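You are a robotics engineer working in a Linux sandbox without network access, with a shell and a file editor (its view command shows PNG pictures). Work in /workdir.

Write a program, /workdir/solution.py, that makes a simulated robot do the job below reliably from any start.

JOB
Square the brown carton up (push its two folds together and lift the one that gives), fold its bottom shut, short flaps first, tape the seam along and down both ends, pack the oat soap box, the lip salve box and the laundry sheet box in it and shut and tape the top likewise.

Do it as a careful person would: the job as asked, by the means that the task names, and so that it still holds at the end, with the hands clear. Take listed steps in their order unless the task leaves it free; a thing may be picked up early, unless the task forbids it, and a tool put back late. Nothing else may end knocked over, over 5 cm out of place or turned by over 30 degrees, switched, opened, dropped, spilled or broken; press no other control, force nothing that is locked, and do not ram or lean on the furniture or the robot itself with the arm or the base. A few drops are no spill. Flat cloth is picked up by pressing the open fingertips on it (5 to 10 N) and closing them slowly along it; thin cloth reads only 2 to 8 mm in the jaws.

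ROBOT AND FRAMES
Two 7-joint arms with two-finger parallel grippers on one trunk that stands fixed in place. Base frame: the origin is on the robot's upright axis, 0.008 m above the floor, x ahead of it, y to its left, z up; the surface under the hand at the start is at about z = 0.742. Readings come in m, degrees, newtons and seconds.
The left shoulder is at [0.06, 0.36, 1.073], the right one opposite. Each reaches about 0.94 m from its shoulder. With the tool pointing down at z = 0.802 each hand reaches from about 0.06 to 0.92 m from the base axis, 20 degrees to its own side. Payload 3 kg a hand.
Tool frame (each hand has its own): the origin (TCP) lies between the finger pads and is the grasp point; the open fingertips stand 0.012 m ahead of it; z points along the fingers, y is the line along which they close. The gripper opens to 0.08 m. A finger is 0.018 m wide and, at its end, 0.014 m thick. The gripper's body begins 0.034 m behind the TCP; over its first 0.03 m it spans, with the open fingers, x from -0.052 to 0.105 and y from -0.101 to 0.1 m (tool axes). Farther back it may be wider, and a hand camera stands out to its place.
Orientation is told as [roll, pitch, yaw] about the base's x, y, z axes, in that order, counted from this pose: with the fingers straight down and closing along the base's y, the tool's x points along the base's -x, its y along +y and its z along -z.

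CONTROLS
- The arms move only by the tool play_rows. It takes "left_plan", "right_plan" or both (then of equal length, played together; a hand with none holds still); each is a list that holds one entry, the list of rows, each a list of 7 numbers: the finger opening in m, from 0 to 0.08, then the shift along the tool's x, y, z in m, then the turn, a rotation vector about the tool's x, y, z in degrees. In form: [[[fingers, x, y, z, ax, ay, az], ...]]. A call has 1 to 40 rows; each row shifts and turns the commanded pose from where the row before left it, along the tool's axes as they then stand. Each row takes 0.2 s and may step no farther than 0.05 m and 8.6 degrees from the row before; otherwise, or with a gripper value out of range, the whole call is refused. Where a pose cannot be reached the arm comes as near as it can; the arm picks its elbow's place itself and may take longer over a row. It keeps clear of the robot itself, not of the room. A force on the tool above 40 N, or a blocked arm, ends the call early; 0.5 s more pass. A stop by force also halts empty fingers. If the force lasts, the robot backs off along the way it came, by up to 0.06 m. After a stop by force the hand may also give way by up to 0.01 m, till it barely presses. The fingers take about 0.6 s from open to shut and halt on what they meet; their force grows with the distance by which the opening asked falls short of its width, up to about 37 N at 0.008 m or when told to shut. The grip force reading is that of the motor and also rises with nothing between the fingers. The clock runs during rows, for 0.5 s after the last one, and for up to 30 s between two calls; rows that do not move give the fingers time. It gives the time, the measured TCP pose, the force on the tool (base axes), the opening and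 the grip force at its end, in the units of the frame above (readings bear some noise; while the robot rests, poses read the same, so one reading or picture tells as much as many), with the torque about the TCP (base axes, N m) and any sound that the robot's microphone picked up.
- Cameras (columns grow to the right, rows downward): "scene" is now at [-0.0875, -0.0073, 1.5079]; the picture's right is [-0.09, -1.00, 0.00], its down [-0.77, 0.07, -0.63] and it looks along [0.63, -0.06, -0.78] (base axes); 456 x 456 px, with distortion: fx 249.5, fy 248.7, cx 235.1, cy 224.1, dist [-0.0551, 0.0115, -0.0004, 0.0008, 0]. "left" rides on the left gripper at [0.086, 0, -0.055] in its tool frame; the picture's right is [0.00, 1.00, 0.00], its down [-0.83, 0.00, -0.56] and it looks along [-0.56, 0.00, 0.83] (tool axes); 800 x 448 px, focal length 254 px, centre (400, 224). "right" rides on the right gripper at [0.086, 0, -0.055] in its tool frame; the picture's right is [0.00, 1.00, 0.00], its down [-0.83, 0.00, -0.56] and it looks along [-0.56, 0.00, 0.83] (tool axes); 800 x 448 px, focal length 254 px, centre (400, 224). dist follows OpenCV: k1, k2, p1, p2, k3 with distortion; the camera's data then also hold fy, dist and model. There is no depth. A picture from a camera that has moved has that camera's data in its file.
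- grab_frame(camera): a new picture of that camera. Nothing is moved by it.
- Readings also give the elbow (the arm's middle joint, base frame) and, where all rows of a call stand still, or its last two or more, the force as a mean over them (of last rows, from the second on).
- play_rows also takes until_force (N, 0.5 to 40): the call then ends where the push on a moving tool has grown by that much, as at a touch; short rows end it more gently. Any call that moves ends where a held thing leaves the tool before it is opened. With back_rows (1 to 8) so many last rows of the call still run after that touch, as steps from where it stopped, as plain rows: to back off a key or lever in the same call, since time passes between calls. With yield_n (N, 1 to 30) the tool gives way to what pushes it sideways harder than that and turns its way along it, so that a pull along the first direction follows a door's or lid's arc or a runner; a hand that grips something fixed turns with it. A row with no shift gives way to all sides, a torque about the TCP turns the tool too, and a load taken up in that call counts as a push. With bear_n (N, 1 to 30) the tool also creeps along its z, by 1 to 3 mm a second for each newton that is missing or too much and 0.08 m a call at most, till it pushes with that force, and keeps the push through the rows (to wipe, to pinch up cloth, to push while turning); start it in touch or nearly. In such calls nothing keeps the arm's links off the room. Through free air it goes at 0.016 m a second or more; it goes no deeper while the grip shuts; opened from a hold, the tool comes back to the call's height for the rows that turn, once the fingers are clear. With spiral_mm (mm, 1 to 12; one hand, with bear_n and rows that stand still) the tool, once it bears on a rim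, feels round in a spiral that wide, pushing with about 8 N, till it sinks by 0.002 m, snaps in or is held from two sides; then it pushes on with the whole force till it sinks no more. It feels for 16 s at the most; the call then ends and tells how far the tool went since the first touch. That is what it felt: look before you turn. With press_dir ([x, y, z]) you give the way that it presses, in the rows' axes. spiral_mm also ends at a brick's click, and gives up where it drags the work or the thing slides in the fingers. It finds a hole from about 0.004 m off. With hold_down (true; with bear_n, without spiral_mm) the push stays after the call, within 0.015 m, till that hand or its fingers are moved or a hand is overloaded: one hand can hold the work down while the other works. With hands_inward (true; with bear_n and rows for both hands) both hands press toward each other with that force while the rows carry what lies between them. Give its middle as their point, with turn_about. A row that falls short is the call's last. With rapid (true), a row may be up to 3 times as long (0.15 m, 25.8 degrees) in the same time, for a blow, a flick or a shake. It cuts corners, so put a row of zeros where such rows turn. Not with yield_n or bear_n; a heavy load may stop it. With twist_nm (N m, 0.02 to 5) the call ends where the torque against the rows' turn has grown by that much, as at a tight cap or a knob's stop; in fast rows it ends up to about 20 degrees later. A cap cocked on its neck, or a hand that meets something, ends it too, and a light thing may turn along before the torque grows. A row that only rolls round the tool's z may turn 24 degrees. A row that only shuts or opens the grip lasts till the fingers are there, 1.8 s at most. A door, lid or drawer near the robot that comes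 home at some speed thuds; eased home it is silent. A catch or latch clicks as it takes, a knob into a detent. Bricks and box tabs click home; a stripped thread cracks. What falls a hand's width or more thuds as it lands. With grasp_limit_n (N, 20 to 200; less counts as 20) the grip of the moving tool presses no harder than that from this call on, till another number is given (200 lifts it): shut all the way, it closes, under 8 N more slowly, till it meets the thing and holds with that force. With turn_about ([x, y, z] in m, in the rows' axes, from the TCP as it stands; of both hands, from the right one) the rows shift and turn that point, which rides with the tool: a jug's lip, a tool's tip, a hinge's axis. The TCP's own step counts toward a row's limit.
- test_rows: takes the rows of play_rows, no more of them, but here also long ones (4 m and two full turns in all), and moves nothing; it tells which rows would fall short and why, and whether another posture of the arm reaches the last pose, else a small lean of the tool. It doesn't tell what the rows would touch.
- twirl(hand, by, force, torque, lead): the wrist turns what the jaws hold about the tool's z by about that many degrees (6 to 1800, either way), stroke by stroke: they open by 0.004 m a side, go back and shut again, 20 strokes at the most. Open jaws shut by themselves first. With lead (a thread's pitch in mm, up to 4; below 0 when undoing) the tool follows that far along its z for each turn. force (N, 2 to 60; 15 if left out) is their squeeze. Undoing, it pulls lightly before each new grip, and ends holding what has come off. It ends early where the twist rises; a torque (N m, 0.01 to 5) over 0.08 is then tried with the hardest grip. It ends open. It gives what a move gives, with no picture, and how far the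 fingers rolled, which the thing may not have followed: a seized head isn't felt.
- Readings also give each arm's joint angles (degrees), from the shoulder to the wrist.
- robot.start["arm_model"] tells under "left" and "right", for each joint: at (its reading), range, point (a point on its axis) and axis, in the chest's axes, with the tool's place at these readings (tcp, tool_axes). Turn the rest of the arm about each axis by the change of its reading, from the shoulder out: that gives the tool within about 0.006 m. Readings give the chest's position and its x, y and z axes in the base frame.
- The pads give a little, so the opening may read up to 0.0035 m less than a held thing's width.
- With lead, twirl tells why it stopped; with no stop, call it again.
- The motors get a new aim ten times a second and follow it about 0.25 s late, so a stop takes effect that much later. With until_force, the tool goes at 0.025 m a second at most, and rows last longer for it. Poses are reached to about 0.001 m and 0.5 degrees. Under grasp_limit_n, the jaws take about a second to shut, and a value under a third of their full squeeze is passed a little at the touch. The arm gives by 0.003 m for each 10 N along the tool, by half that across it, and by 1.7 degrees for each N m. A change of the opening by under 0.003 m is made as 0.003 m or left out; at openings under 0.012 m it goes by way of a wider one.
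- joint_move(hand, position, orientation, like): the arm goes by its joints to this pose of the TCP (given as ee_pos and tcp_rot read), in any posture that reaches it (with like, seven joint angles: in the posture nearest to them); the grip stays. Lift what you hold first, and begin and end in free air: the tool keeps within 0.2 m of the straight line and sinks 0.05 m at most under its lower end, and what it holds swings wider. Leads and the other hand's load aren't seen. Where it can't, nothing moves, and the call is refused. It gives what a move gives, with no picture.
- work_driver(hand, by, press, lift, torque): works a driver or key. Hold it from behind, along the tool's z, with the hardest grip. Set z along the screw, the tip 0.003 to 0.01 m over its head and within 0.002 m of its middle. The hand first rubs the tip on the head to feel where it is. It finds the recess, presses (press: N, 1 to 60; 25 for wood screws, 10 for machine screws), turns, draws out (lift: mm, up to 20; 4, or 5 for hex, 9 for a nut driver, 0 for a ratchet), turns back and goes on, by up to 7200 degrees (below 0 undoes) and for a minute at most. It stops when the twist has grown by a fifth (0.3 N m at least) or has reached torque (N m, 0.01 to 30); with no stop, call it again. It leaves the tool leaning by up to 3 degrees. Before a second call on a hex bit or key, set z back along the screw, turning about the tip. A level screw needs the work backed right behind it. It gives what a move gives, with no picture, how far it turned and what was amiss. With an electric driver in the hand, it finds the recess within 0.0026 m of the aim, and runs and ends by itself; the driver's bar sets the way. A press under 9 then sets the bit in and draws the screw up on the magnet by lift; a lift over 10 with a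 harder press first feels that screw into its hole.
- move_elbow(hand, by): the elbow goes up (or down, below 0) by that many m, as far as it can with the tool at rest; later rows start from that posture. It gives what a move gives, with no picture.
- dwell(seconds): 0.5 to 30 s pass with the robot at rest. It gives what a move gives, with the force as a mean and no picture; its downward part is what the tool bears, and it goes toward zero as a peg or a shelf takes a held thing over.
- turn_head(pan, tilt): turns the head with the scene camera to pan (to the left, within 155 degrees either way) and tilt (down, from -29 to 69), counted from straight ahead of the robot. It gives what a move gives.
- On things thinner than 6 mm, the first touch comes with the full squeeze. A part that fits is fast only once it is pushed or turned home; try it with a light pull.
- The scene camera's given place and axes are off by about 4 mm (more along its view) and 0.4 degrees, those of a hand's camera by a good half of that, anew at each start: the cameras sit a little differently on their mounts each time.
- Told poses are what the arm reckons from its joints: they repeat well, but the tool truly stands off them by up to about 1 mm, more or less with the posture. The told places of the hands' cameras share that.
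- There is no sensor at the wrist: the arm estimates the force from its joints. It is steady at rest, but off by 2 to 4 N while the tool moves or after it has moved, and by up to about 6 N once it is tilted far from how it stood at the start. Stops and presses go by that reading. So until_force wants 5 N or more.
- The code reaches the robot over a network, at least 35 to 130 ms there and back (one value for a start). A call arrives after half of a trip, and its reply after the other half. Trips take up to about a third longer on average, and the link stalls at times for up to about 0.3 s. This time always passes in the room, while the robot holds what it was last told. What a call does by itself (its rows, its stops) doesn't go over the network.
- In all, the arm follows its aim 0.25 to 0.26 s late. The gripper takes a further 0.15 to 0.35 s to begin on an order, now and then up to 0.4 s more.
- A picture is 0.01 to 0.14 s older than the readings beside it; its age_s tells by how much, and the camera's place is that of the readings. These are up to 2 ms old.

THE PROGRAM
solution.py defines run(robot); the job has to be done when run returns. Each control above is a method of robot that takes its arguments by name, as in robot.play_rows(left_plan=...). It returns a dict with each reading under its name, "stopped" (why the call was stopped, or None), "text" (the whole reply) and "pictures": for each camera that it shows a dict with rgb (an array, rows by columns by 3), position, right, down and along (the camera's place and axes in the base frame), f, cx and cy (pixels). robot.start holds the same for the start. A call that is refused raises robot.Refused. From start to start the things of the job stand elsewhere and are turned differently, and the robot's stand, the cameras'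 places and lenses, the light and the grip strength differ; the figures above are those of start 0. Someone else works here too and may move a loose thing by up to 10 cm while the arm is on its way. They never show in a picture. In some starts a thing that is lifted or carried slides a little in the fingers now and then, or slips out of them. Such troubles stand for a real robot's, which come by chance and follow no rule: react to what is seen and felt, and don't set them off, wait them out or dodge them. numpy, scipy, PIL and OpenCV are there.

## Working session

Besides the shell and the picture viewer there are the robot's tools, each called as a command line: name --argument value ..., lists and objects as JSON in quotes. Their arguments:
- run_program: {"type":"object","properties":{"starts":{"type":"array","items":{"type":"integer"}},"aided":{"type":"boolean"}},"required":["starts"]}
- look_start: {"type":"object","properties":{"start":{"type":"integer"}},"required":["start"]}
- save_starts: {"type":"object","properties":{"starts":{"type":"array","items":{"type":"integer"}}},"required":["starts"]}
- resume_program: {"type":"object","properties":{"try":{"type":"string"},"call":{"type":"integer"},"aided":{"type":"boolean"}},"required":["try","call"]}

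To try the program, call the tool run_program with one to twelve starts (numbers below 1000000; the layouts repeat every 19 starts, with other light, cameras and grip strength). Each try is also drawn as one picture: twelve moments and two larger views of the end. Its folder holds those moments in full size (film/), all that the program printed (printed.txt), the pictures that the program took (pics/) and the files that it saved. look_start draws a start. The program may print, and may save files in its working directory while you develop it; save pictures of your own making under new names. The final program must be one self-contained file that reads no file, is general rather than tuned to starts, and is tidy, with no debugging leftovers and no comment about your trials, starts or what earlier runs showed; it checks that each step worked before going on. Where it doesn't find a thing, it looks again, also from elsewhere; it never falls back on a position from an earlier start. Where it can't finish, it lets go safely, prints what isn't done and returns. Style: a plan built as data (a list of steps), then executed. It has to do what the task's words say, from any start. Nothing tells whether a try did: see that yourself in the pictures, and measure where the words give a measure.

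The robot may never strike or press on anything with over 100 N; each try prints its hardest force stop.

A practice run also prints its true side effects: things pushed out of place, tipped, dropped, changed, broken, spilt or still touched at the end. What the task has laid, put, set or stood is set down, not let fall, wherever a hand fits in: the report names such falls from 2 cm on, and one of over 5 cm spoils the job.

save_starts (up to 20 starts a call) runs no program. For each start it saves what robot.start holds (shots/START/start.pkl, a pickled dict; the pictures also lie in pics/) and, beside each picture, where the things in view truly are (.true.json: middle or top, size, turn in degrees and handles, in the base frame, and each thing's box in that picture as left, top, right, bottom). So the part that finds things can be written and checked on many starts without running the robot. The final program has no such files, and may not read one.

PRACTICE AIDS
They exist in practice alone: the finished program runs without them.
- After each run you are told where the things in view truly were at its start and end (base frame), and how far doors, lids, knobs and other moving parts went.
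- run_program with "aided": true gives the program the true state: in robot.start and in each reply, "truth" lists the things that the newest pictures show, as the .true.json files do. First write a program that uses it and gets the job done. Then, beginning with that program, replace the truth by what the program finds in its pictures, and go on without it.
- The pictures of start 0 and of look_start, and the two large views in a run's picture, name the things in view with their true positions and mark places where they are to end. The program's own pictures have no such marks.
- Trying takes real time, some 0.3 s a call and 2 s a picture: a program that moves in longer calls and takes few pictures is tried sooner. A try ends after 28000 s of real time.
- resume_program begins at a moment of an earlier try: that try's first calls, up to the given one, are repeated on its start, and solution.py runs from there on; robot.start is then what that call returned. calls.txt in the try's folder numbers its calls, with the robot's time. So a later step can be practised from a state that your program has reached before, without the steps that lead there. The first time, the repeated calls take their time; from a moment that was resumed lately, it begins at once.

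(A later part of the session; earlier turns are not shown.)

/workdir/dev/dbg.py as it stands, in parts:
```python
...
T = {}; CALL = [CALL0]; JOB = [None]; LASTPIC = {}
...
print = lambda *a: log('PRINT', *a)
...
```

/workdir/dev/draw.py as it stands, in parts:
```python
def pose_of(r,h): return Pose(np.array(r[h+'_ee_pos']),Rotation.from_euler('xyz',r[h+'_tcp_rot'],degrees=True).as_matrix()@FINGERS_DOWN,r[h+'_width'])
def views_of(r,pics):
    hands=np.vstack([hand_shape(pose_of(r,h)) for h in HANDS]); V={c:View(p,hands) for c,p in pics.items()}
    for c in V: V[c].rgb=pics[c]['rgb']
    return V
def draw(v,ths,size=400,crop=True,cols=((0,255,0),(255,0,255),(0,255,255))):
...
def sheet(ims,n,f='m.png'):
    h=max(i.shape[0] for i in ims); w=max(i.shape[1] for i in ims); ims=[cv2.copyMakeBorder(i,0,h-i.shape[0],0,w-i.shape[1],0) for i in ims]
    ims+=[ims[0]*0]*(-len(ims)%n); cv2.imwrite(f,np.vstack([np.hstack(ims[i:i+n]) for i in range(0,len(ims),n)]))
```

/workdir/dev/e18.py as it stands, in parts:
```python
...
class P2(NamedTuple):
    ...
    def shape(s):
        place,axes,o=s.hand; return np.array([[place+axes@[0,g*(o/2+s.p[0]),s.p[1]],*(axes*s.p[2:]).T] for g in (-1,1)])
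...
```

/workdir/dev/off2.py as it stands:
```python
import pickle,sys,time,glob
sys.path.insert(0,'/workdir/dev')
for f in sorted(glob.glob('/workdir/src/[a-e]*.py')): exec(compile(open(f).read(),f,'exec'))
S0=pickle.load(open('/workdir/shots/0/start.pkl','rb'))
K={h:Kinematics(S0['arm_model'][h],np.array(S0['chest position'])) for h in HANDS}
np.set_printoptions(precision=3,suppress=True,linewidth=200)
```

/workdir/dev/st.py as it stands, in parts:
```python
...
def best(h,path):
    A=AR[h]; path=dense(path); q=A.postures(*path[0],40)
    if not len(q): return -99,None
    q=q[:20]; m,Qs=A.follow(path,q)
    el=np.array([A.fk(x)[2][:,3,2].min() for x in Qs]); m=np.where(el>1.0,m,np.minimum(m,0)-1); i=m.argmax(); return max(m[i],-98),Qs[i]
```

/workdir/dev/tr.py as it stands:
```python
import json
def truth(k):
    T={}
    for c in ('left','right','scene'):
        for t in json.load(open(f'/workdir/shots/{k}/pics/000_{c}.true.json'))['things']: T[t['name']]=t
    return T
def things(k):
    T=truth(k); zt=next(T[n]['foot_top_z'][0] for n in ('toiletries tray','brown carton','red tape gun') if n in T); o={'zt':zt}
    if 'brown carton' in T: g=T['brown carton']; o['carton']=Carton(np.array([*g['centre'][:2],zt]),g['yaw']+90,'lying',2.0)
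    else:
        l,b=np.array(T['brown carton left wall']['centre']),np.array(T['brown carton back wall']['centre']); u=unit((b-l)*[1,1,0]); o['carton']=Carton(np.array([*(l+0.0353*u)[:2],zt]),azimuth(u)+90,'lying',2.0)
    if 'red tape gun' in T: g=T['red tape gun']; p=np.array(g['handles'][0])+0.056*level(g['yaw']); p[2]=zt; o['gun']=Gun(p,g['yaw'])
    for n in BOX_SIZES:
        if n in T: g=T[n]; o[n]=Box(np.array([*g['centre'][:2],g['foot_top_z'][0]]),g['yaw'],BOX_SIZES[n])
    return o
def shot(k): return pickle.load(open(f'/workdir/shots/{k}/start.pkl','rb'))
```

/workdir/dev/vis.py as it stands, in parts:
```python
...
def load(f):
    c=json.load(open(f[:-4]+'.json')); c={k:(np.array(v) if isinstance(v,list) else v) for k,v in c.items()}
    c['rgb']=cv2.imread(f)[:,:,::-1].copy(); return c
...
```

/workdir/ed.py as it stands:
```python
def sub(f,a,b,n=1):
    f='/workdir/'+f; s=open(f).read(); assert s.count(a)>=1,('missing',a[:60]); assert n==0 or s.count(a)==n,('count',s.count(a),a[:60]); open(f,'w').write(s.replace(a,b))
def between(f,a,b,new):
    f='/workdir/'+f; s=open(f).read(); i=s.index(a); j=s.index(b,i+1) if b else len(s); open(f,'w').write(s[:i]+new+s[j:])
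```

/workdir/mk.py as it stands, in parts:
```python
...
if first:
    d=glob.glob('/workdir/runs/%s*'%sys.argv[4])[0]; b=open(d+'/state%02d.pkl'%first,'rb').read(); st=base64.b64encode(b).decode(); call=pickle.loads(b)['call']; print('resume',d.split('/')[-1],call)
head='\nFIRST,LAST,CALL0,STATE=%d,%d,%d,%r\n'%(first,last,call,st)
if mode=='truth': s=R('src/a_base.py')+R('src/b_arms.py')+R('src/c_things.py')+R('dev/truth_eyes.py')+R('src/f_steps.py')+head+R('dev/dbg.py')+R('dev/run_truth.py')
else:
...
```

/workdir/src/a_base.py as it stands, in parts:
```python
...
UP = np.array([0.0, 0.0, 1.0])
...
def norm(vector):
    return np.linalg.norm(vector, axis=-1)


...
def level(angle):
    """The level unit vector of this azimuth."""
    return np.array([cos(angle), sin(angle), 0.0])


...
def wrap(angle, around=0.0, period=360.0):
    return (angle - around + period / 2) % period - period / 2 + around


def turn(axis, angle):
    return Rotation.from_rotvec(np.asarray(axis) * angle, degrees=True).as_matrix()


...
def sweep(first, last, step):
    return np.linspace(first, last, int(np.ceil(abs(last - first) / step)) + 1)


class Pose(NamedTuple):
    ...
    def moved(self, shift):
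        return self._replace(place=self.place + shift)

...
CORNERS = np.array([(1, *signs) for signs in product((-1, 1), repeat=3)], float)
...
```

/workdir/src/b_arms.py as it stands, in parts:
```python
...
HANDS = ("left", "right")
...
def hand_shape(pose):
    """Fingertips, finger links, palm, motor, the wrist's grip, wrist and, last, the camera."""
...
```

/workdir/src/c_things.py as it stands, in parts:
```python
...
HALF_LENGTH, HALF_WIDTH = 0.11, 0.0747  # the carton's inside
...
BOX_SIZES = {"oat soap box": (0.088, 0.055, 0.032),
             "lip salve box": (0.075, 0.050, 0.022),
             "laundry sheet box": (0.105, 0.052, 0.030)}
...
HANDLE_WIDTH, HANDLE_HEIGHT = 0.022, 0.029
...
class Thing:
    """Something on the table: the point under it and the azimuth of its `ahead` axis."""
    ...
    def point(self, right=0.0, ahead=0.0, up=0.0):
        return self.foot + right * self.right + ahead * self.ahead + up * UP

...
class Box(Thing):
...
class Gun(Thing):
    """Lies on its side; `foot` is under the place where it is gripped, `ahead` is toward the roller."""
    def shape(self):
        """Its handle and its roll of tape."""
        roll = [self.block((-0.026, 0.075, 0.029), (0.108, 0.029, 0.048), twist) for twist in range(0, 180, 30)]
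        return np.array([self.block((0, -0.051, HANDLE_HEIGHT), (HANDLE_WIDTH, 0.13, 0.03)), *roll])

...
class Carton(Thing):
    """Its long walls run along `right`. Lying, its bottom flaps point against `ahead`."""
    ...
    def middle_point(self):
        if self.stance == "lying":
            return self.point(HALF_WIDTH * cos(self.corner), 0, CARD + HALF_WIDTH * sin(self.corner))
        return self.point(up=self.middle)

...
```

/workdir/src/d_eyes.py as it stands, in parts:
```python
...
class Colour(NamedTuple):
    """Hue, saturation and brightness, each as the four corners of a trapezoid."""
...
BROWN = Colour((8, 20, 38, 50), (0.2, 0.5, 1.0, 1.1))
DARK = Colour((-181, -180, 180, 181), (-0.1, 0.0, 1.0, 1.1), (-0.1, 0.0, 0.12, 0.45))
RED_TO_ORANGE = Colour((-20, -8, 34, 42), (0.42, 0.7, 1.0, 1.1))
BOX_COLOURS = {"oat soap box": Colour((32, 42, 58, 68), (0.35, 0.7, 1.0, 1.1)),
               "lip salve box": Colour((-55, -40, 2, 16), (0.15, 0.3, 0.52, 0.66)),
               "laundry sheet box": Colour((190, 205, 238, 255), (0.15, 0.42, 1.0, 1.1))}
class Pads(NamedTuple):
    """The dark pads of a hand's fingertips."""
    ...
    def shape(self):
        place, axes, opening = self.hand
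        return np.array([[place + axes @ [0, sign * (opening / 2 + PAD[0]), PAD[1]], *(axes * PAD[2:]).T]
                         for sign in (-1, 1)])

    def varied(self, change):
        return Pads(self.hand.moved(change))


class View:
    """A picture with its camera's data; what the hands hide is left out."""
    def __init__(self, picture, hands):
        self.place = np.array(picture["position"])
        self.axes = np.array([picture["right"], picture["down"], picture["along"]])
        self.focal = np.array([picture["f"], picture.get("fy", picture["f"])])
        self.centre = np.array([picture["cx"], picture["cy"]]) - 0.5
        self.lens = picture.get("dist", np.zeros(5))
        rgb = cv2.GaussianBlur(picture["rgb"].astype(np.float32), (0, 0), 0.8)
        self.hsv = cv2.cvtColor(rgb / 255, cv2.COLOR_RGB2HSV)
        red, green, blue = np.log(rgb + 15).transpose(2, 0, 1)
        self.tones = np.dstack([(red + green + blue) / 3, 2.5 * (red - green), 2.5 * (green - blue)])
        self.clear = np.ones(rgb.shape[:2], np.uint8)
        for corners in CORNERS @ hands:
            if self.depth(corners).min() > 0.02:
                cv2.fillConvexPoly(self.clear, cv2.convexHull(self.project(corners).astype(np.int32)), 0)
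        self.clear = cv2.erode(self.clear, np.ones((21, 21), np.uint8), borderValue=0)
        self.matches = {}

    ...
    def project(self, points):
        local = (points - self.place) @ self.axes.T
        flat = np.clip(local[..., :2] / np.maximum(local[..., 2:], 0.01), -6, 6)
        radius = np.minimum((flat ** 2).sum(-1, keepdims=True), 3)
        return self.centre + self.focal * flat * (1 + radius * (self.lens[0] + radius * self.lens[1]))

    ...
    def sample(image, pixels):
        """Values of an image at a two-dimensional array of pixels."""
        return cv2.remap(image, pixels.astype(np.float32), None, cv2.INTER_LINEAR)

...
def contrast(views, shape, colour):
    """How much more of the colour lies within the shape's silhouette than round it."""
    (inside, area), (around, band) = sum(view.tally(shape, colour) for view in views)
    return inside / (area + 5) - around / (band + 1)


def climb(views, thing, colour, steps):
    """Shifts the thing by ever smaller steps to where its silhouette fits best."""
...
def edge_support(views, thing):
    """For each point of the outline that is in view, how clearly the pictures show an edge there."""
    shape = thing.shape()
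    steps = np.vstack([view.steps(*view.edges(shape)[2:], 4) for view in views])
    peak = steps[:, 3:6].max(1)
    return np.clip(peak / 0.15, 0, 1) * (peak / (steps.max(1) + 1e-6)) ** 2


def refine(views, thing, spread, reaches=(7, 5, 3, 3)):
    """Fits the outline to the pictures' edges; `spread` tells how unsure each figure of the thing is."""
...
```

View /workdir/m.png

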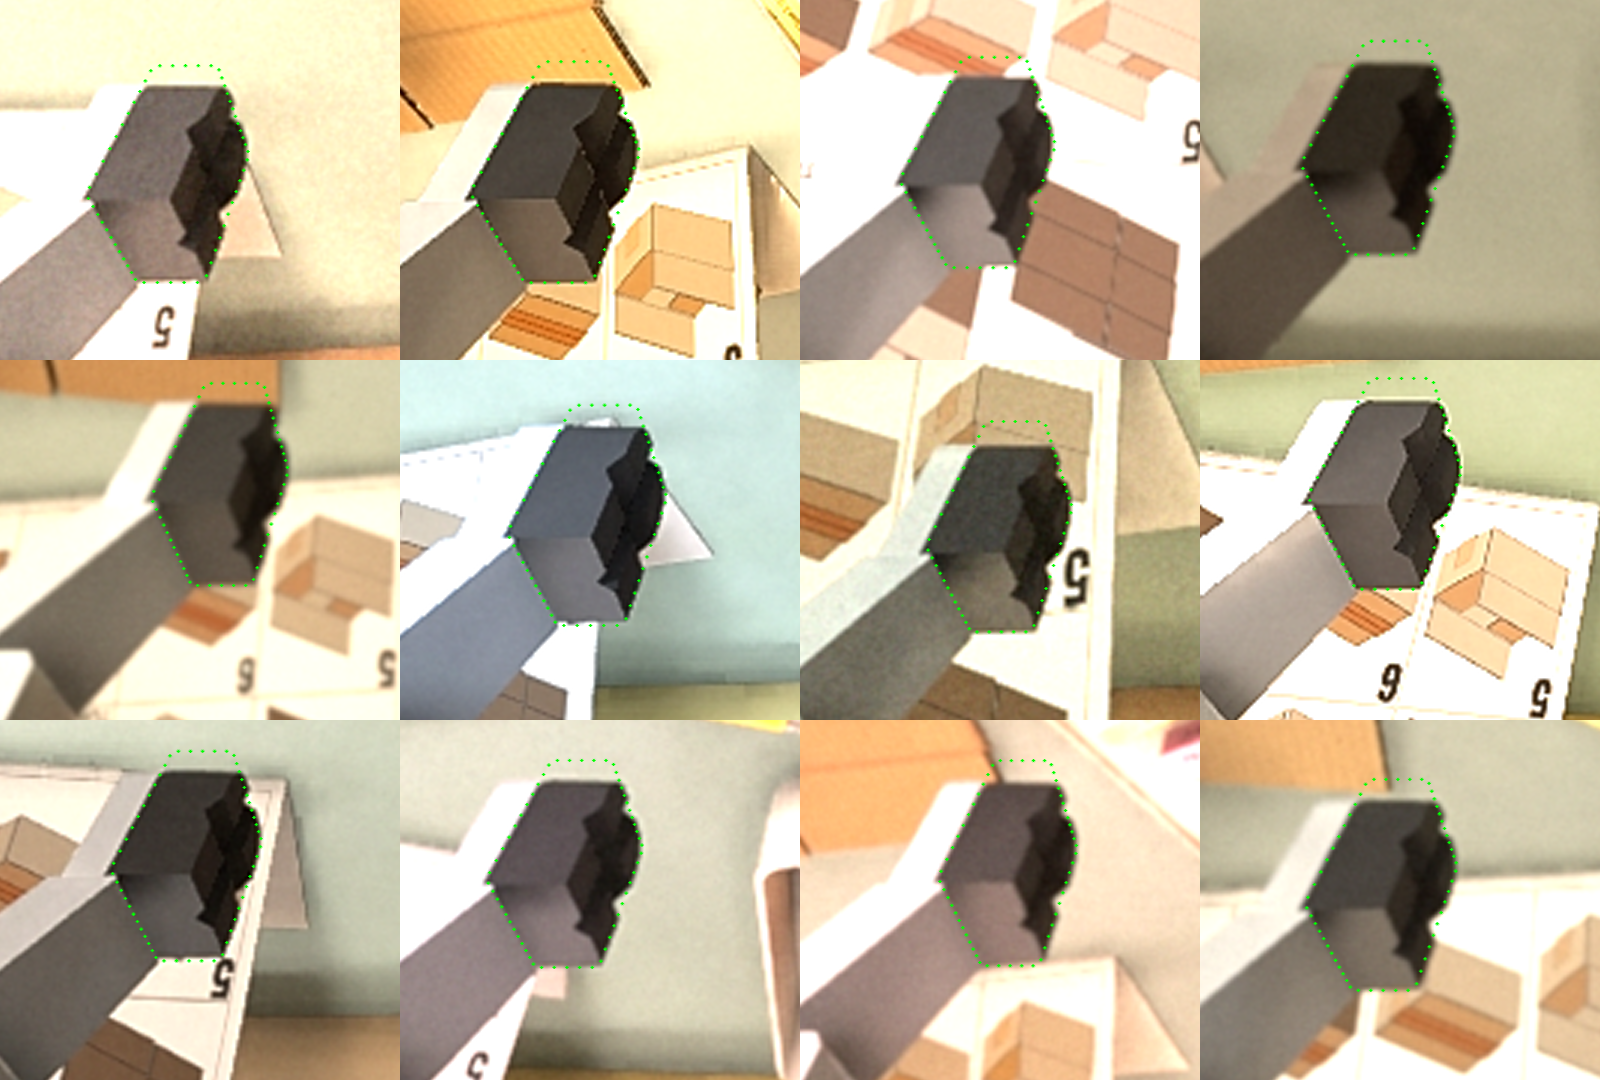

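```bash
cd /workdir && sed -i 's/^PAD=.*/PAD=np.array([0.004,0.000,0.009,0.004,0.008])/' dev/e18.py && python3 dev/e18.py && cat > dev/e19.py <<'E'
exec(open('dev/off2.py').read()); exec(open('dev/tr.py').read()); exec(open('dev/draw.py').read())
PAD=np.array([0.004,0.000,0.009,0.004,0.008])
R=[]
for k in range(38):
    S=shot(k); V=views_of(S,S['pictures']); o=things(k)
    for h in HANDS:
        v=V[h]; cl=v.clear.copy(); v.clear[:]=1; p=pose_of(S,h); b=refine([v],climb([v],Pads(p),DARK,[.003]*3),[.003]*3,(5,3,3)); v.clear=cl
        d=b.hand.place-p.place
        for i,n in enumerate(('carton','gun',*BOX_SIZES)):
            if n not in o: continue
            t=o[n]; pad=[0]*5*(n=='carton')
            if v.sample(v.clear,v.project(CORNERS@t.shape())).mean()<0.9 or norm(t.foot-v.place)>0.45: continue
            e0=refine([v],t,[.01,.01,0,5]+pad).foot-t.foot; v.place=v.place-d; e1=refine([v],t,[.01,.01,0,5]+pad).foot-t.foot; e2=refine([v],t,[.01,.01,.01,5]+pad).foot-t.foot; v.place=v.place+d
            R.append([i,*e0[:2]*1000,*e1[:2]*1000,*e2*1000])
R=np.array(R)
for i in range(5): r=R[R[:,0]==i,1:]; print(i,len(r),r.mean(0).round(1),r.std(0).round(1))
E
python3 dev/e19.py
```

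```text
[ 0.926 -1.013  2.006  9.101  4.104  8.312  0.589  0.866]
[2.126 1.629 2.346 0.337 0.245 0.36  0.099 0.029]
[-5.31  -4.713 -4.86   7.54   3.812  7.145  0.3    0.725]
[5.775 3.661 7.067 9.43  5.027 8.663 0.747 0.915]
0 25 [ 2.1 -1.7  2.7 -0.1  2.5 -0.1  0.7] [2.1 1.8 0.9 1.3 0.7 1.2 1.2]
1 5 [ 1.6 -1.8  2.8 -1.   3.3 -2.6 -1.5] [1.5 2.  0.8 1.9 0.9 1.6 0.9]
2 27 [ 0.2 -0.   2.7  0.1  3.4 -0.1 -2.2] [2.  1.8 1.4 0.9 1.5 1.6 2.7]
3 33 [ 0.3 -0.5  2.7 -0.2  2.4 -0.2  1.1] [2.1 1.7 1.1 1.  1.3 1.1 2.2]
4 29 [ 0.7 -0.6  2.7 -0.3  3.1 -0.3 -1.3] [2.1 1.8 1.1 1.1 1.1 1.3 2. ]
```

```bash
cd /workdir && python3 - <<'E'
from ed import *
between('src/d_eyes.py','        return np.array([[place + axes @ [0, sign','    def varied(self, change):\n        return Pads','''        return np.array([[place + axes @ [0.001, sign * (opening / 2 + 0.004), 0.002],
                          *(axes * [0.009, 0.004, 0.0083]).T] for sign in (-1, 1)])

''')
open('src/d_eyes.py','a').write('''def fit_flaps(views, carton, doubts):
    """Tries each flap at angles within its doubt and keeps the one whose edges show best."""
    for i in np.flatnonzero(np.array(doubts) > 5):
        tries = [carton.varied(np.eye(9)[5 + i] * angle) for angle in sweep(-doubts[i], doubts[i], 2.5)]
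        carton = max(tries, key=lambda other: (edge_support(views, other) - 0.45).sum())
    return carton


def fit_carton(views, carton, doubt):
    """`doubt` is that of its height, its corner and its four flaps."""
    height, corner, *flaps = doubt
    carton = climb(views, carton, BROWN, [0.015, 0.015, 0, 6, corner / 2 * (corner > 5), 0, 0, flaps[2] / 2, flaps[3] / 2])
    carton = refine(views, carton, [0.01, 0.01, height, 4, corner, 0, 0, *flaps[2:]])
    return refine(views, fit_flaps(views, carton, flaps[:2]), [0.005, 0.005, height, 2, corner, *np.minimum(flaps, 4)], (3, 3))


''')
E
python3 dev/e19.py; cat > dev/e20.py <<'E'
exec(open('dev/off2.py').read()); exec(open('dev/tr.py').read()); exec(open('dev/draw.py').read())
from vis import load
rng=np.random.default_rng(1); ims=[]
for run in ('028','029','033'):
    d=glob.glob('runs/%s*'%run)[0]; J={f:np.array(json.load(open(f))['position']) for f in sorted(glob.glob(d+'/pics/*t.json'))}
    for f in sorted(glob.glob(d+'/view*.pkl')):
        o=pickle.load(open(f,'rb')); r=o['reading']; pics={}
        for h in HANDS:
            p=pose_of(r,h); eye=p.place+p.axes@[0.086,0,-0.055]; g=next(g for g in J if g.endswith(h+'.json') and norm(J[g]-eye)<0.0008); pics[h]=load(g[:-5]+'.png'); J.pop(g)
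        V=list(views_of(r,pics).values()); t=Carton(**o['true']); g=Carton(**o['guess']); g=g.varied(np.array([*rng.normal(0,.01,2),0,rng.normal(0,4),0,0,0,0,0]))
        doubt=[0,15 if g.stance=='lying' and g.corner>5 else 3]+[(20 if a not in(0,90) and abs(a-90)>0.5 and abs(a)>1 else 0) for a in g.flaps]
        t0=time.time(); c=fit_carton(V,g,doubt)
        print(f[-7:-4],t.stance[:3],((c.foot-t.foot)*1000)[:2].round(1),'%.1f c%.1f/%.1f'%(c.heading-t.heading,c.corner,t.corner),np.round(c.flaps),np.round(t.flaps),'con %.2f sup %.2f %.1fs'%(contrast(V,c.shape(),BROWN),edge_support(V,c).mean(),time.time()-t0))
        ims.append([draw(v,[c]) for v in V])
sheet(sum([ims[i] for i in (1,2,3,5,9,14)],[]),4)
E
python3 dev/e20.py
```

```text
0 25 [ 2.1 -1.7  1.  -0.2  1.5 -0.1 -1. ] [2.1 1.8 1.2 0.9 0.7 1.2 1.2]
1 5 [ 1.6 -1.8  1.5  0.3  2.3 -2.6 -3.2] [1.5 2.  0.8 1.4 0.9 1.6 0.9]
2 27 [ 0.2 -0.   0.9  0.3  2.1  0.1 -3.7] [2.  1.8 1.9 0.9 2.  1.4 2.6]
3 33 [ 0.3 -0.5  0.9  0.   1.1 -0.1 -0.3] [2.1 1.7 1.5 1.  1.7 1.2 2.2]
4 29 [ 0.7 -0.6  0.9 -0.   1.9 -0.2 -2.8] [2.1 1.8 1.6 1.1 1.6 1.4 2. ]Traceback (most recent call last):
  File "/workdir/dev/e20.py", line 9, in <module>
    p=pose_of(r,h); eye=p.place+p.axes@[0.086,0,-0.055]; g=next(g for g in J if g.endswith(h+'.json') and norm(J[g]-eye)<0.0008); pics[h]=load(g[:-5]+'.png'); J.pop(g)
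                                                           ~~~~^^^^^^^^^^^^^^^^^^^^^^^^^^^^^^^^^^^^^^^^^^^^^^^^^^^^^^^^^^^^^^^^^
StopIteration
```

View /workdir/m.png

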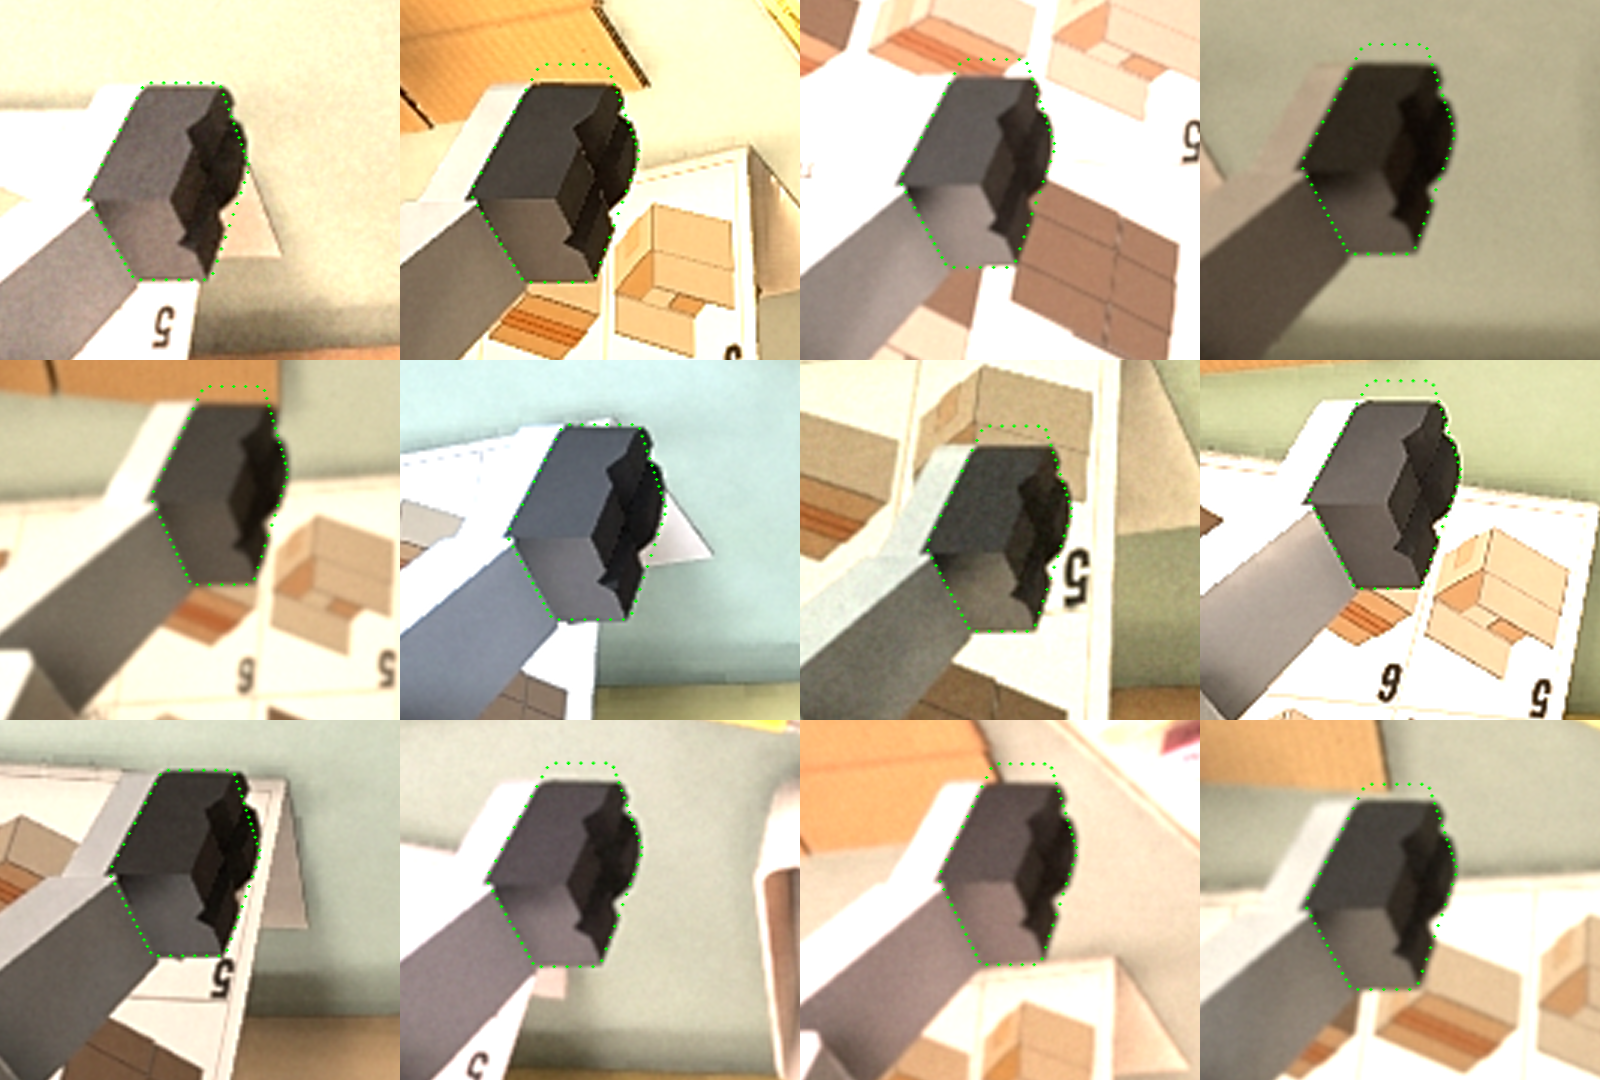

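```bash
cd /workdir && cat > dev/e18.py <<'E'
exec(open('dev/off2.py').read()); exec(open('dev/tr.py').read()); exec(open('dev/draw.py').read())
PAD=np.array([0.0085,0.0035,0.0075, 0.0,0.0,0.006,0.006])
class P2(NamedTuple):
    hand:Pose; p:np.ndarray
    def shape(s):
        place,axes,o=s.hand; p=s.p; return np.array([[place+axes@[0,g*(o/2+0.0045),0.0],*(axes*p[:3]).T] for g in (-1,1)]+[[place+axes@[0,g*(o/2+p[3]),p[4]],*(axes*[p[5],0.001,p[6]]).T] for g in (-1,1)])
    def varied(s,c): return P2(s.hand.moved(c[:3]),s.p+c[3:])
D=[]
for k in range(38):
    S=shot(k); V=views_of(S,S['pictures'])
    for h in HANDS: V[h].clear[:]=1; D.append((V[h],pose_of(S,h),k,h))
for it in range(4):
    R=[];ims=[]
    for v,p,k,h in D:
        a=climb([v],P2(p,PAD),DARK,[.003]*3+[0]*7); b=refine([v],a,[.003]*3+[.0003*(it<3)]*7,(7,5,3,3))
        R.append([*(p.axes.T@(b.hand.place-p.place)*1000),*b.p*1000,contrast([v],b.shape(),DARK),edge_support([v],b).mean()])
        if k%5==0 and h=='left' and it==3: ims.append(draw(v,[b],1344,False)[850:1150,730:930])
    R=np.array(R); PAD=np.median(R[:,3:10],0)/1000; print(np.median(R,0).round(2))
print(R.mean(0).round(2),R.std(0).round(2),R.min(0).round(2),sep='\n'); sheet(ims,8)
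E
python3 dev/e18.py
```

```text
[ 0.65 -0.85  1.07  8.75  3.75  7.29 -0.28  0.2   5.98  6.2   0.65  0.91]
[ 0.5  -0.83  1.01  8.93  3.87  7.14 -0.36  0.34  5.91  6.35  0.64  0.95]
[ 0.34 -0.83  1.01  9.06  3.94  7.06 -0.34  0.45  5.83  6.45  0.64  0.96]
[ 0.36 -0.83  1.07  9.06  3.94  7.06 -0.34  0.45  5.83  6.45  0.64  0.96]
[ 0.38 -1.02  1.05  9.06  3.94  7.06 -0.34  0.45  5.83  6.45  0.62  0.95]
[2.16 1.62 2.33 0.   0.   0.   0.   0.   0.   0.   0.11 0.02]
[-5.85 -4.71 -6.02  9.06  3.94  7.06 -0.34  0.45  5.83  6.45  0.29  0.84]
```

View /workdir/m.png

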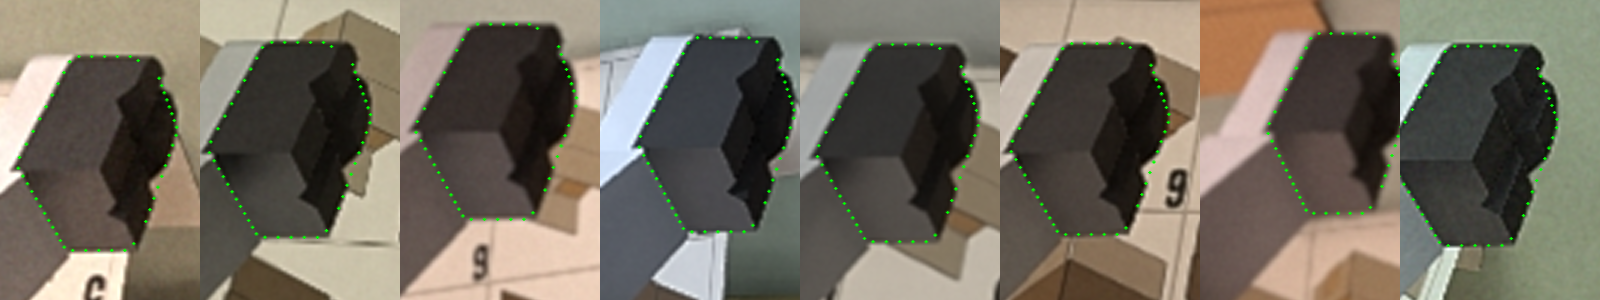

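```bash
cd /workdir && rm m.png; python3 - <<'E'
from ed import *
between('src/d_eyes.py','        return np.array([[place + axes @ [0.001, sign','    def varied(self, change):\n        return Pads','''        parts = ((0.0045, 0.001, (0.009, 0.004, 0.007)), (-0.0003, 0.0015, (0.0058, 0.001, 0.0065)))
        return np.array([[place + axes @ [0.0008, sign * (opening / 2 + out), ahead], *(axes * half).T]
                         for sign in (-1, 1) for out, ahead, half in parts])

''')
sub('dev/e19.py','(5,3,3)','(7,5,3,3)')
sub('dev/e20.py',"g=next(g for g in J if g.endswith(h+'.json') and norm(J[g]-eye)<0.0008)","g=next(g for g in J if g.endswith(h+'.json') and norm(J[g]-eye)<0.003)")
sub('dev/e20.py',"        V=list(views_of(r,pics).values());","        V=views_of(r,pics)\n        for h in HANDS: v=V[h]; cl=v.clear.copy(); v.clear[:]=1; p=pose_of(r,h); b=refine([v],climb([v],Pads(p),DARK,[.003]*3),[.003]*3); v.clear=cl; v.place=v.place-(b.hand.place-p.place)\n        V=list(V.values());")
E
python3 dev/e19.py; ls runs/028_start0/pics | head -8; ls runs/028_start0/view* | head -3; python3 dev/e20.py
```

```text
0 25 [ 2.1 -1.7  0.6 -0.2  1.  -0.1 -0.9] [2.1 1.8 1.1 1.  0.7 1.2 1.2]
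1 5 [ 1.6 -1.8  1.   0.1  1.8 -2.6 -3.1] [1.5 2.  0.7 1.4 0.8 1.6 0.9]
2 27 [ 0.2 -0.   0.7  0.3  1.9 -0.1 -3.7] [2.  1.8 1.3 0.8 1.4 1.5 2.6]
3 33 [ 0.3 -0.5  0.7 -0.   0.9 -0.2 -0.3] [2.1 1.7 1.1 0.9 1.3 1.1 2.2]
4 29 [ 0.7 -0.6  0.7 -0.1  1.7 -0.3 -2.8] [2.1 1.8 1.1 0.9 1.3 1.3 2.1]
067_right.json
067_right.png
074_left.json
074_left.png
075_right.json
075_right.png
076_scene.json
076_scene.png
runs/028_start0/view052.pkl
runs/028_start0/view087.pkl
runs/028_start0/view093.pkl
052 inv [-0.6  0.8] -0.2 c87.4/87.4 [86. 90. 51. 48.] [89. 90. 50. 48.] con 0.68 sup 0.90 0.2s
087 inv [-0.2  1. ] -0.2 c87.9/87.5 [90. 90. 90. 90.] [90. 90. 90. 90.] con 0.73 sup 0.93 0.1s
093 inv [-1.1  0.6] -0.2 c87.5/87.4 [90. 90. 90. 90.] [90. 90. 90. 90.] con 0.70 sup 0.95 0.1s
102 upr [-0.5  1.3] -0.3 c92.8/92.6 [0. 0. 0. 0.] [ 0. -0.  0.  0.] con 0.61 sup 0.90 0.1s
109 upr [-0.8  1.6] 0.1 c92.2/92.6 [  0.   0. -60. -60.] [ -0.   0. -59. -60.] con 0.68 sup 0.92 0.1s
124 upr [-0.6  1.5] 0.0 c92.0/92.6 [  0.   0. -60. -60.] [ -0.   0. -59. -60.] con 0.66 sup 0.89 0.1s
139 upr [-0.8  1.2] 0.1 c91.9/92.6 [  0.   0. -59. -59.] [ -0.   0. -59. -60.] con 0.64 sup 0.88 0.1s
154 upr [-0.8  1.6] 0.0 c92.2/92.6 [  0.   0. -60. -60.] [ -0.   0. -59. -60.] con 0.57 sup 0.89 0.1s
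161 upr [0.5 1. ] 0.2 c91.6/92.6 [ 87.  89. -60. -60.] [ 86.  87. -59. -60.] con 0.60 sup 0.93 0.2s
168 upr [-0.9  0.5] -0.1 c91.6/91.7 [93. 90. 47. 43.] [88. 88. 47. 44.] con 0.64 sup 0.87 0.2s
175 upr [-1.6  0.3] -0.2 c92.5/91.7 [ 91. 108.  48.  43.] [88. 88. 47. 44.] con 0.65 sup 0.90 0.2s
218 upr [-0.5  0.8] -0.3 c91.9/91.7 [90. 90. 90. 90.] [90. 90. 90. 90.] con 0.75 sup 0.94 0.1sTraceback (most recent call last):
  File "/workdir/dev/e20.py", line 17, in <module>
    sheet(sum([ims[i] for i in (1,2,3,5,9,14)],[]),4)
               ~~~^^^
IndexError: list index out of range
```

```bash
cd /workdir && python3 - <<'E'
from ed import *
between('src/d_eyes.py','def fit_flaps',None,'''def quality(views, thing, colour):
    """Above 1 where the pictures bear the thing out."""
    support = edge_support(views, thing)
    return min(contrast(views, thing.shape(), colour) / 0.28, support.sum() / (len(support) + 2) / 0.68)


def search(views, guesses, colour, fit):
    """Fits the likeliest guesses; gives the best fit, or None where even that is poor."""
    likeliest = sorted(guesses, key=lambda guess: -contrast(views, guess.shape(), colour))[:4]
    fits = [thing for thing in map(fit, likeliest) if quality(views, thing, colour) > 1]
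    return max(fits, default=None,
               key=lambda thing: contrast(views, thing.shape(), colour) + edge_support(views, thing).mean())


def scatter(views, thing, middle, colour, reach, headings):
    """Guesses: the thing with its `middle` on each likely patch within reach, at each of these headings."""
    size = np.ptp((CORNERS @ thing.shape())[..., :2], axis=(0, 1)).min()
    return [replace(thing, foot=place + turn(UP, heading - thing.heading) @ (thing.foot - middle), heading=heading)
            for place in blobs(views, colour, middle, reach, size) for heading in headings]


def find_carton(views, carton, reach, height=0.0, corner=2.0, flaps=(0, 0, 0, 0)):
    """Looks within `reach` of the given carton; the other figures tell how far it may differ from that one."""
    def fit(guess):
        steps = [0.015, 0.015, 0, 6, corner / 2 * (corner > 5), 0, 0, flaps[2] / 2, flaps[3] / 2]
        guess = refine(views, climb(views, guess, BROWN, steps), [0.01, 0.01, height, 4, corner, 0, 0, *flaps[2:]])
        for i in np.flatnonzero(flaps):
            tries = [guess.varied(np.eye(9)[5 + i] * angle) for angle in sweep(-flaps[i], flaps[i], 2.5)]
            guess = max(tries, key=lambda other: (edge_support(views, other) - 0.55).sum())
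        return refine(views, guess, [0.005, 0.005, height, 2, corner, *np.minimum(flaps, 4)], (3, 3))

    headings = carton.heading + np.arange(-80, 90, 20)
    return (search(views, [carton], BROWN, fit)
            or search(views, scatter(views, carton, carton.middle_point(), BROWN, reach, headings), BROWN, fit))


def find_gun(views, gun, reach):
    def fit(guess):
        return refine(views, climb(views, guess, RED_TO_ORANGE, [0.01, 0.01, 0, 6]), [0.01, 0.01, 0, 4])

    guesses = scatter(views, gun, gun.point(-0.026, 0.075, 0.054), RED, reach, range(-180, 180, 15))
    return search(views, [gun, *guesses], RED_TO_ORANGE, fit)


def find_box(views, box, colour, reach, sizes):
    """`sizes` are the ways in which it may lie."""
    def fit(guess):
        return refine(views, climb(views, guess, colour, [0.006, 0.006, 0, 8]), [0.01, 0.01, 0, 5], (4, 3, 3))

    guesses = [guess for size in sizes
               for guess in scatter(views, replace(box, size=size), box.point(up=size[2]), colour, reach, range(0, 180, 20))]
    return search(views, [box, *guesses], colour, fit)


def find_table_edge(views, carton):
    """The near edge of the table under the flat carton, with `ahead` pointing onto the table."""
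    middle = carton.point(HALF_WIDTH)
    beside = np.array([[middle + 0.2 * side * carton.right + ahead * carton.ahead
                        for side in (-1, 1) for ahead in np.linspace(-0.15, 0.15, 30)]])
    likeness = []
    for view in views:
        pixels = view.project(beside)
        tones = view.sample(view.tones, pixels)[view.sample(view.clear, pixels) > 0]
        likeness.append(np.exp(-(norm(view.tones - np.median(tones, 0)) / 0.5) ** 2) if len(tones) else 0 * view.clear)
    offsets, edges = np.arange(-0.45, -0.05, 0.004), []
    for heading in range(-30, 31):
        grid = middle + offsets[:, None, None] * level(heading) + np.linspace(-0.4, 0.4, 41)[:, None] * level(heading + 90)
        rise, count = 0, 20
        for view, like in zip(views, likeness):
            like, clear = (view.sample(image, view.project(grid)) for image in (like, view.clear))
            both = clear[4:] & clear[:-4]
            rise, count = rise + ((like[4:] - like[:-4]) * both).sum(1), count + both.sum(1)
        best = np.argmax(rise / count)
        edges.append(((rise / count)[best], Thing(middle + offsets[best + 2] * level(heading), heading)))
    strength, edge = max(edges, key=lambda found: found[0])
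    return edge if strength > 0.15 else None


class Eyes:
    """Takes pictures, and learns from the fingertips in them how each hand's camera sits on its mount."""

    def __init__(self, arms):
        self.arms = arms
        self.offsets = {hand: [] for hand in HANDS}

    def views(self, *cameras):
        hands = np.vstack([hand_shape(self.arms.pose(hand)) for hand in HANDS])
        views = []
        for camera in cameras:
            picture = self.arms.robot.grab_frame(camera=camera)["pictures"][camera]
            views.append(View(picture, hands))
            if camera in HANDS:
                views[-1].place -= self.offset(camera, picture)
        return views

    def offset(self, hand, picture):
        pose, offsets = self.arms.pose(hand), self.offsets[hand]
        if pose.opening > 0.075 and len(offsets) < 5:
            views = [View(picture, np.zeros((0, 4, 3)))]
            pads = refine(views, climb(views, Pads(pose), DARK, [0.003] * 3), [0.003] * 3)
            if edge_support(views, pads).mean() > 0.86:
                offsets.append((pads.hand.place - pose.place) @ pose.axes)
        return pose.axes @ np.median(offsets, 0) if offsets else 0.0


''')
sub('src/d_eyes.py','RED_TO_ORANGE = ','RED = Colour((-20, -8, 12, 20), (0.45, 0.65, 1.0, 1.1))\nRED_TO_ORANGE = ')
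sub('src/c_things.py','(HANDLE_WIDTH, 0.13, 0.03))','(0.019, 0.128, 0.026))')
E
cat > dev/e21.py <<'E'
exec(open('dev/off2.py').read()); exec(open('dev/tr.py').read()); exec(open('dev/draw.py').read())
DB={}
for k in range(38):
    S=shot(k); o=things(k); V=views_of(S,S['pictures']); t0=time.time()
    for h in HANDS: v=V[h]; cl=v.clear.copy(); v.clear[:]=1; p=pose_of(S,h); b=refine([v],climb([v],Pads(p),DARK,[.003]*3),[.003]*3); v.clear=cl; v.place=v.place-(b.hand.place-p.place)
    H=[V['left'],V['right']]; mid=np.array([0.65,-0.1,0.75])
    c=find_carton(H,Carton(mid,0.,'lying',2.),0.45,0.02,0); z=c.foot[2] if c else 0.75; mid[2]=z
    A=H+[V['scene']]
    g=find_gun(H,Gun(mid,0.),0.75) or find_gun([V['scene']],Gun(mid,0.),0.75); B={n:find_box(H,Box(mid+.004*UP,0.,s),BOX_COLOURS[n],0.6,[s]) for n,s in BOX_SIZES.items()}
    e=find_table_edge(H,c) if c else None; es=find_table_edge([V['scene']],o['carton'])
    def er(a,n,per=360): return 'NONE' if a is None else '?' if n not in o else '%.0f/%.0f'%(1000*norm((a.foot-o[n].foot)[:2]),wrap(a.heading-o[n].heading,0,per))
    ed=lambda e:'%.3f/%d'%(e.foot[0]+(e.foot[1]+0.15)*np.tan(np.radians(e.heading)),e.heading) if e else '-'
    print(k,er(c,'carton'),'z%.0f'%(1000*(z-o['zt'])),er(g,'gun'),*[er(B[n],n,180) for n in B],ed(e),ed(es),'%.1fs'%(time.time()-t0),end='\n' if k%2 else '  |  ')
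    DB[k]=dict(o,edge=e or es,gun=o.get('gun',g))
pickle.dump(DB,open('dev/db.pkl','wb'))
E
python3 dev/e21.py
```

```text
0 1/1 z-0 2/1 NONE 1/-0 NONE 0.448/6 0.436/6 0.6s  |  1 1/-0 z-0 ? 0/1 35/1 NONE 0.418/6 0.405/7 0.6s
2 2/0 z2 149/138 2/1 1/1 NONE - 0.338/-5 0.7s  |  3 2/0 z-2 ? 3/0 4/-1 1/-1 0.514/6 0.484/7 0.6s
4 2/-0 z1 ? NONE 2/0 NONE 0.395/0 0.379/0 0.6s  |  5 2/-0 z-1 2/-0 1/0 NONE NONE - 0.355/2 0.6s
6 1/-0 z-1 ? 31/-89 678/56 NONE 0.402/6 0.382/6 0.6s  |  7 2/0 z-3 3/0 NONE 31/9 NONE 0.483/1 0.461/1 0.6s
8 1/-0 z-0 147/137 1/0 1/-0 2/-0 0.482/-4 0.485/-3 0.7s  |  9 2/0 z-1 149/140 NONE NONE NONE 0.461/-1 0.447/-2 0.6s
10 3/0 z-2 ? 3/-0 3/-0 NONE 0.518/5 0.506/5 0.6s  |  11 1/0 z-0 2/1 2/1 34/1 NONE 0.541/3 0.516/4 0.6s
12 3/0 z-1 153/146 NONE NONE NONE 0.470/7 0.452/7 0.6s  |  13 3/0 z-0 4/-0 4/2 NONE 2/1 0.497/-7 0.479/-7 0.6s
14 2/0 z-0 2/-0 NONE 16/-85 37/-89 - 0.394/4 0.6s  |  15 1/-0 z-2 ? NONE NONE NONE 0.523/2 0.511/3 0.6s
16 2/0 z3 ? 2/0 1/-1 463/77 0.447/-6 0.441/-7 0.7s  |  17 3/-0 z-1 ? 2/-0 2/1 NONE - 0.383/0 0.6s
18 2/-0 z-1 ? 24/-90 NONE NONE 0.398/1 0.358/4 0.6s  |  19 2/0 z-1 ? 35/0 NONE NONE 0.442/6 0.428/6 0.6s
20 2/-0 z-1 ? 1/0 1/-0 NONE 0.318/-23 0.389/7 0.6s  |  21 1/-0 z-1 2/-1 730/57 1/0 NONE 0.356/-5 0.343/-5 0.6s
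22 2/-0 z-1 1/0 NONE 17/-88 NONE 0.510/6 0.484/7 0.6s  |  23 1/-0 z1 149/138 NONE NONE NONE - 0.370/1 0.6s
24 1/0 z-2 73/51 1/1 0/-0 NONE - 0.355/2 0.6s  |  25 1/0 z-0 2/-0 NONE 2/-0 NONE 0.399/2 0.382/6 0.6s
26 2/1 z2 ? NONE 36/0 NONE 0.482/1 0.461/1 0.6s  |  27 1/0 z-0 ? 2/-0 2/-0 NONE 0.494/-4 0.481/-3 0.7s
28 1/-0 z-1 1/0 4/-0 2/-1 NONE 0.452/-2 0.447/-3 0.9s  |  29 2/0 z1 151/138 2/1 2/0 NONE 0.505/8 0.494/5 0.6s
30 2/0 z-2 ? NONE 6/-0 NONE 0.542/4 0.535/5 0.6s  |  31 1/-0 z-3 4/0 NONE NONE NONE 0.469/7 0.465/7 0.6s
32 1/0 z-0 2/1 1/1 1/-0 NONE 0.499/-7 0.492/-6 0.9s  |  33 0/-0 z-1 ? 1/-1 2/-1 NONE 0.402/4 0.390/4 0.6s
34 3/0 z-3 ? 2/0 4/0 NONE 0.521/3 0.511/3 0.6s  |  35 1/1 z-2 ? 1/-1 NONE 2/-0 0.450/-7 0.436/-8 0.6s
36 1/-1 z2 ? NONE 1/-1 NONE 0.394/0 0.390/1 0.6s  |  37 0/-0 z1 3/0 1/-0 NONE NONE 0.382/4 0.378/4 0.6s
```

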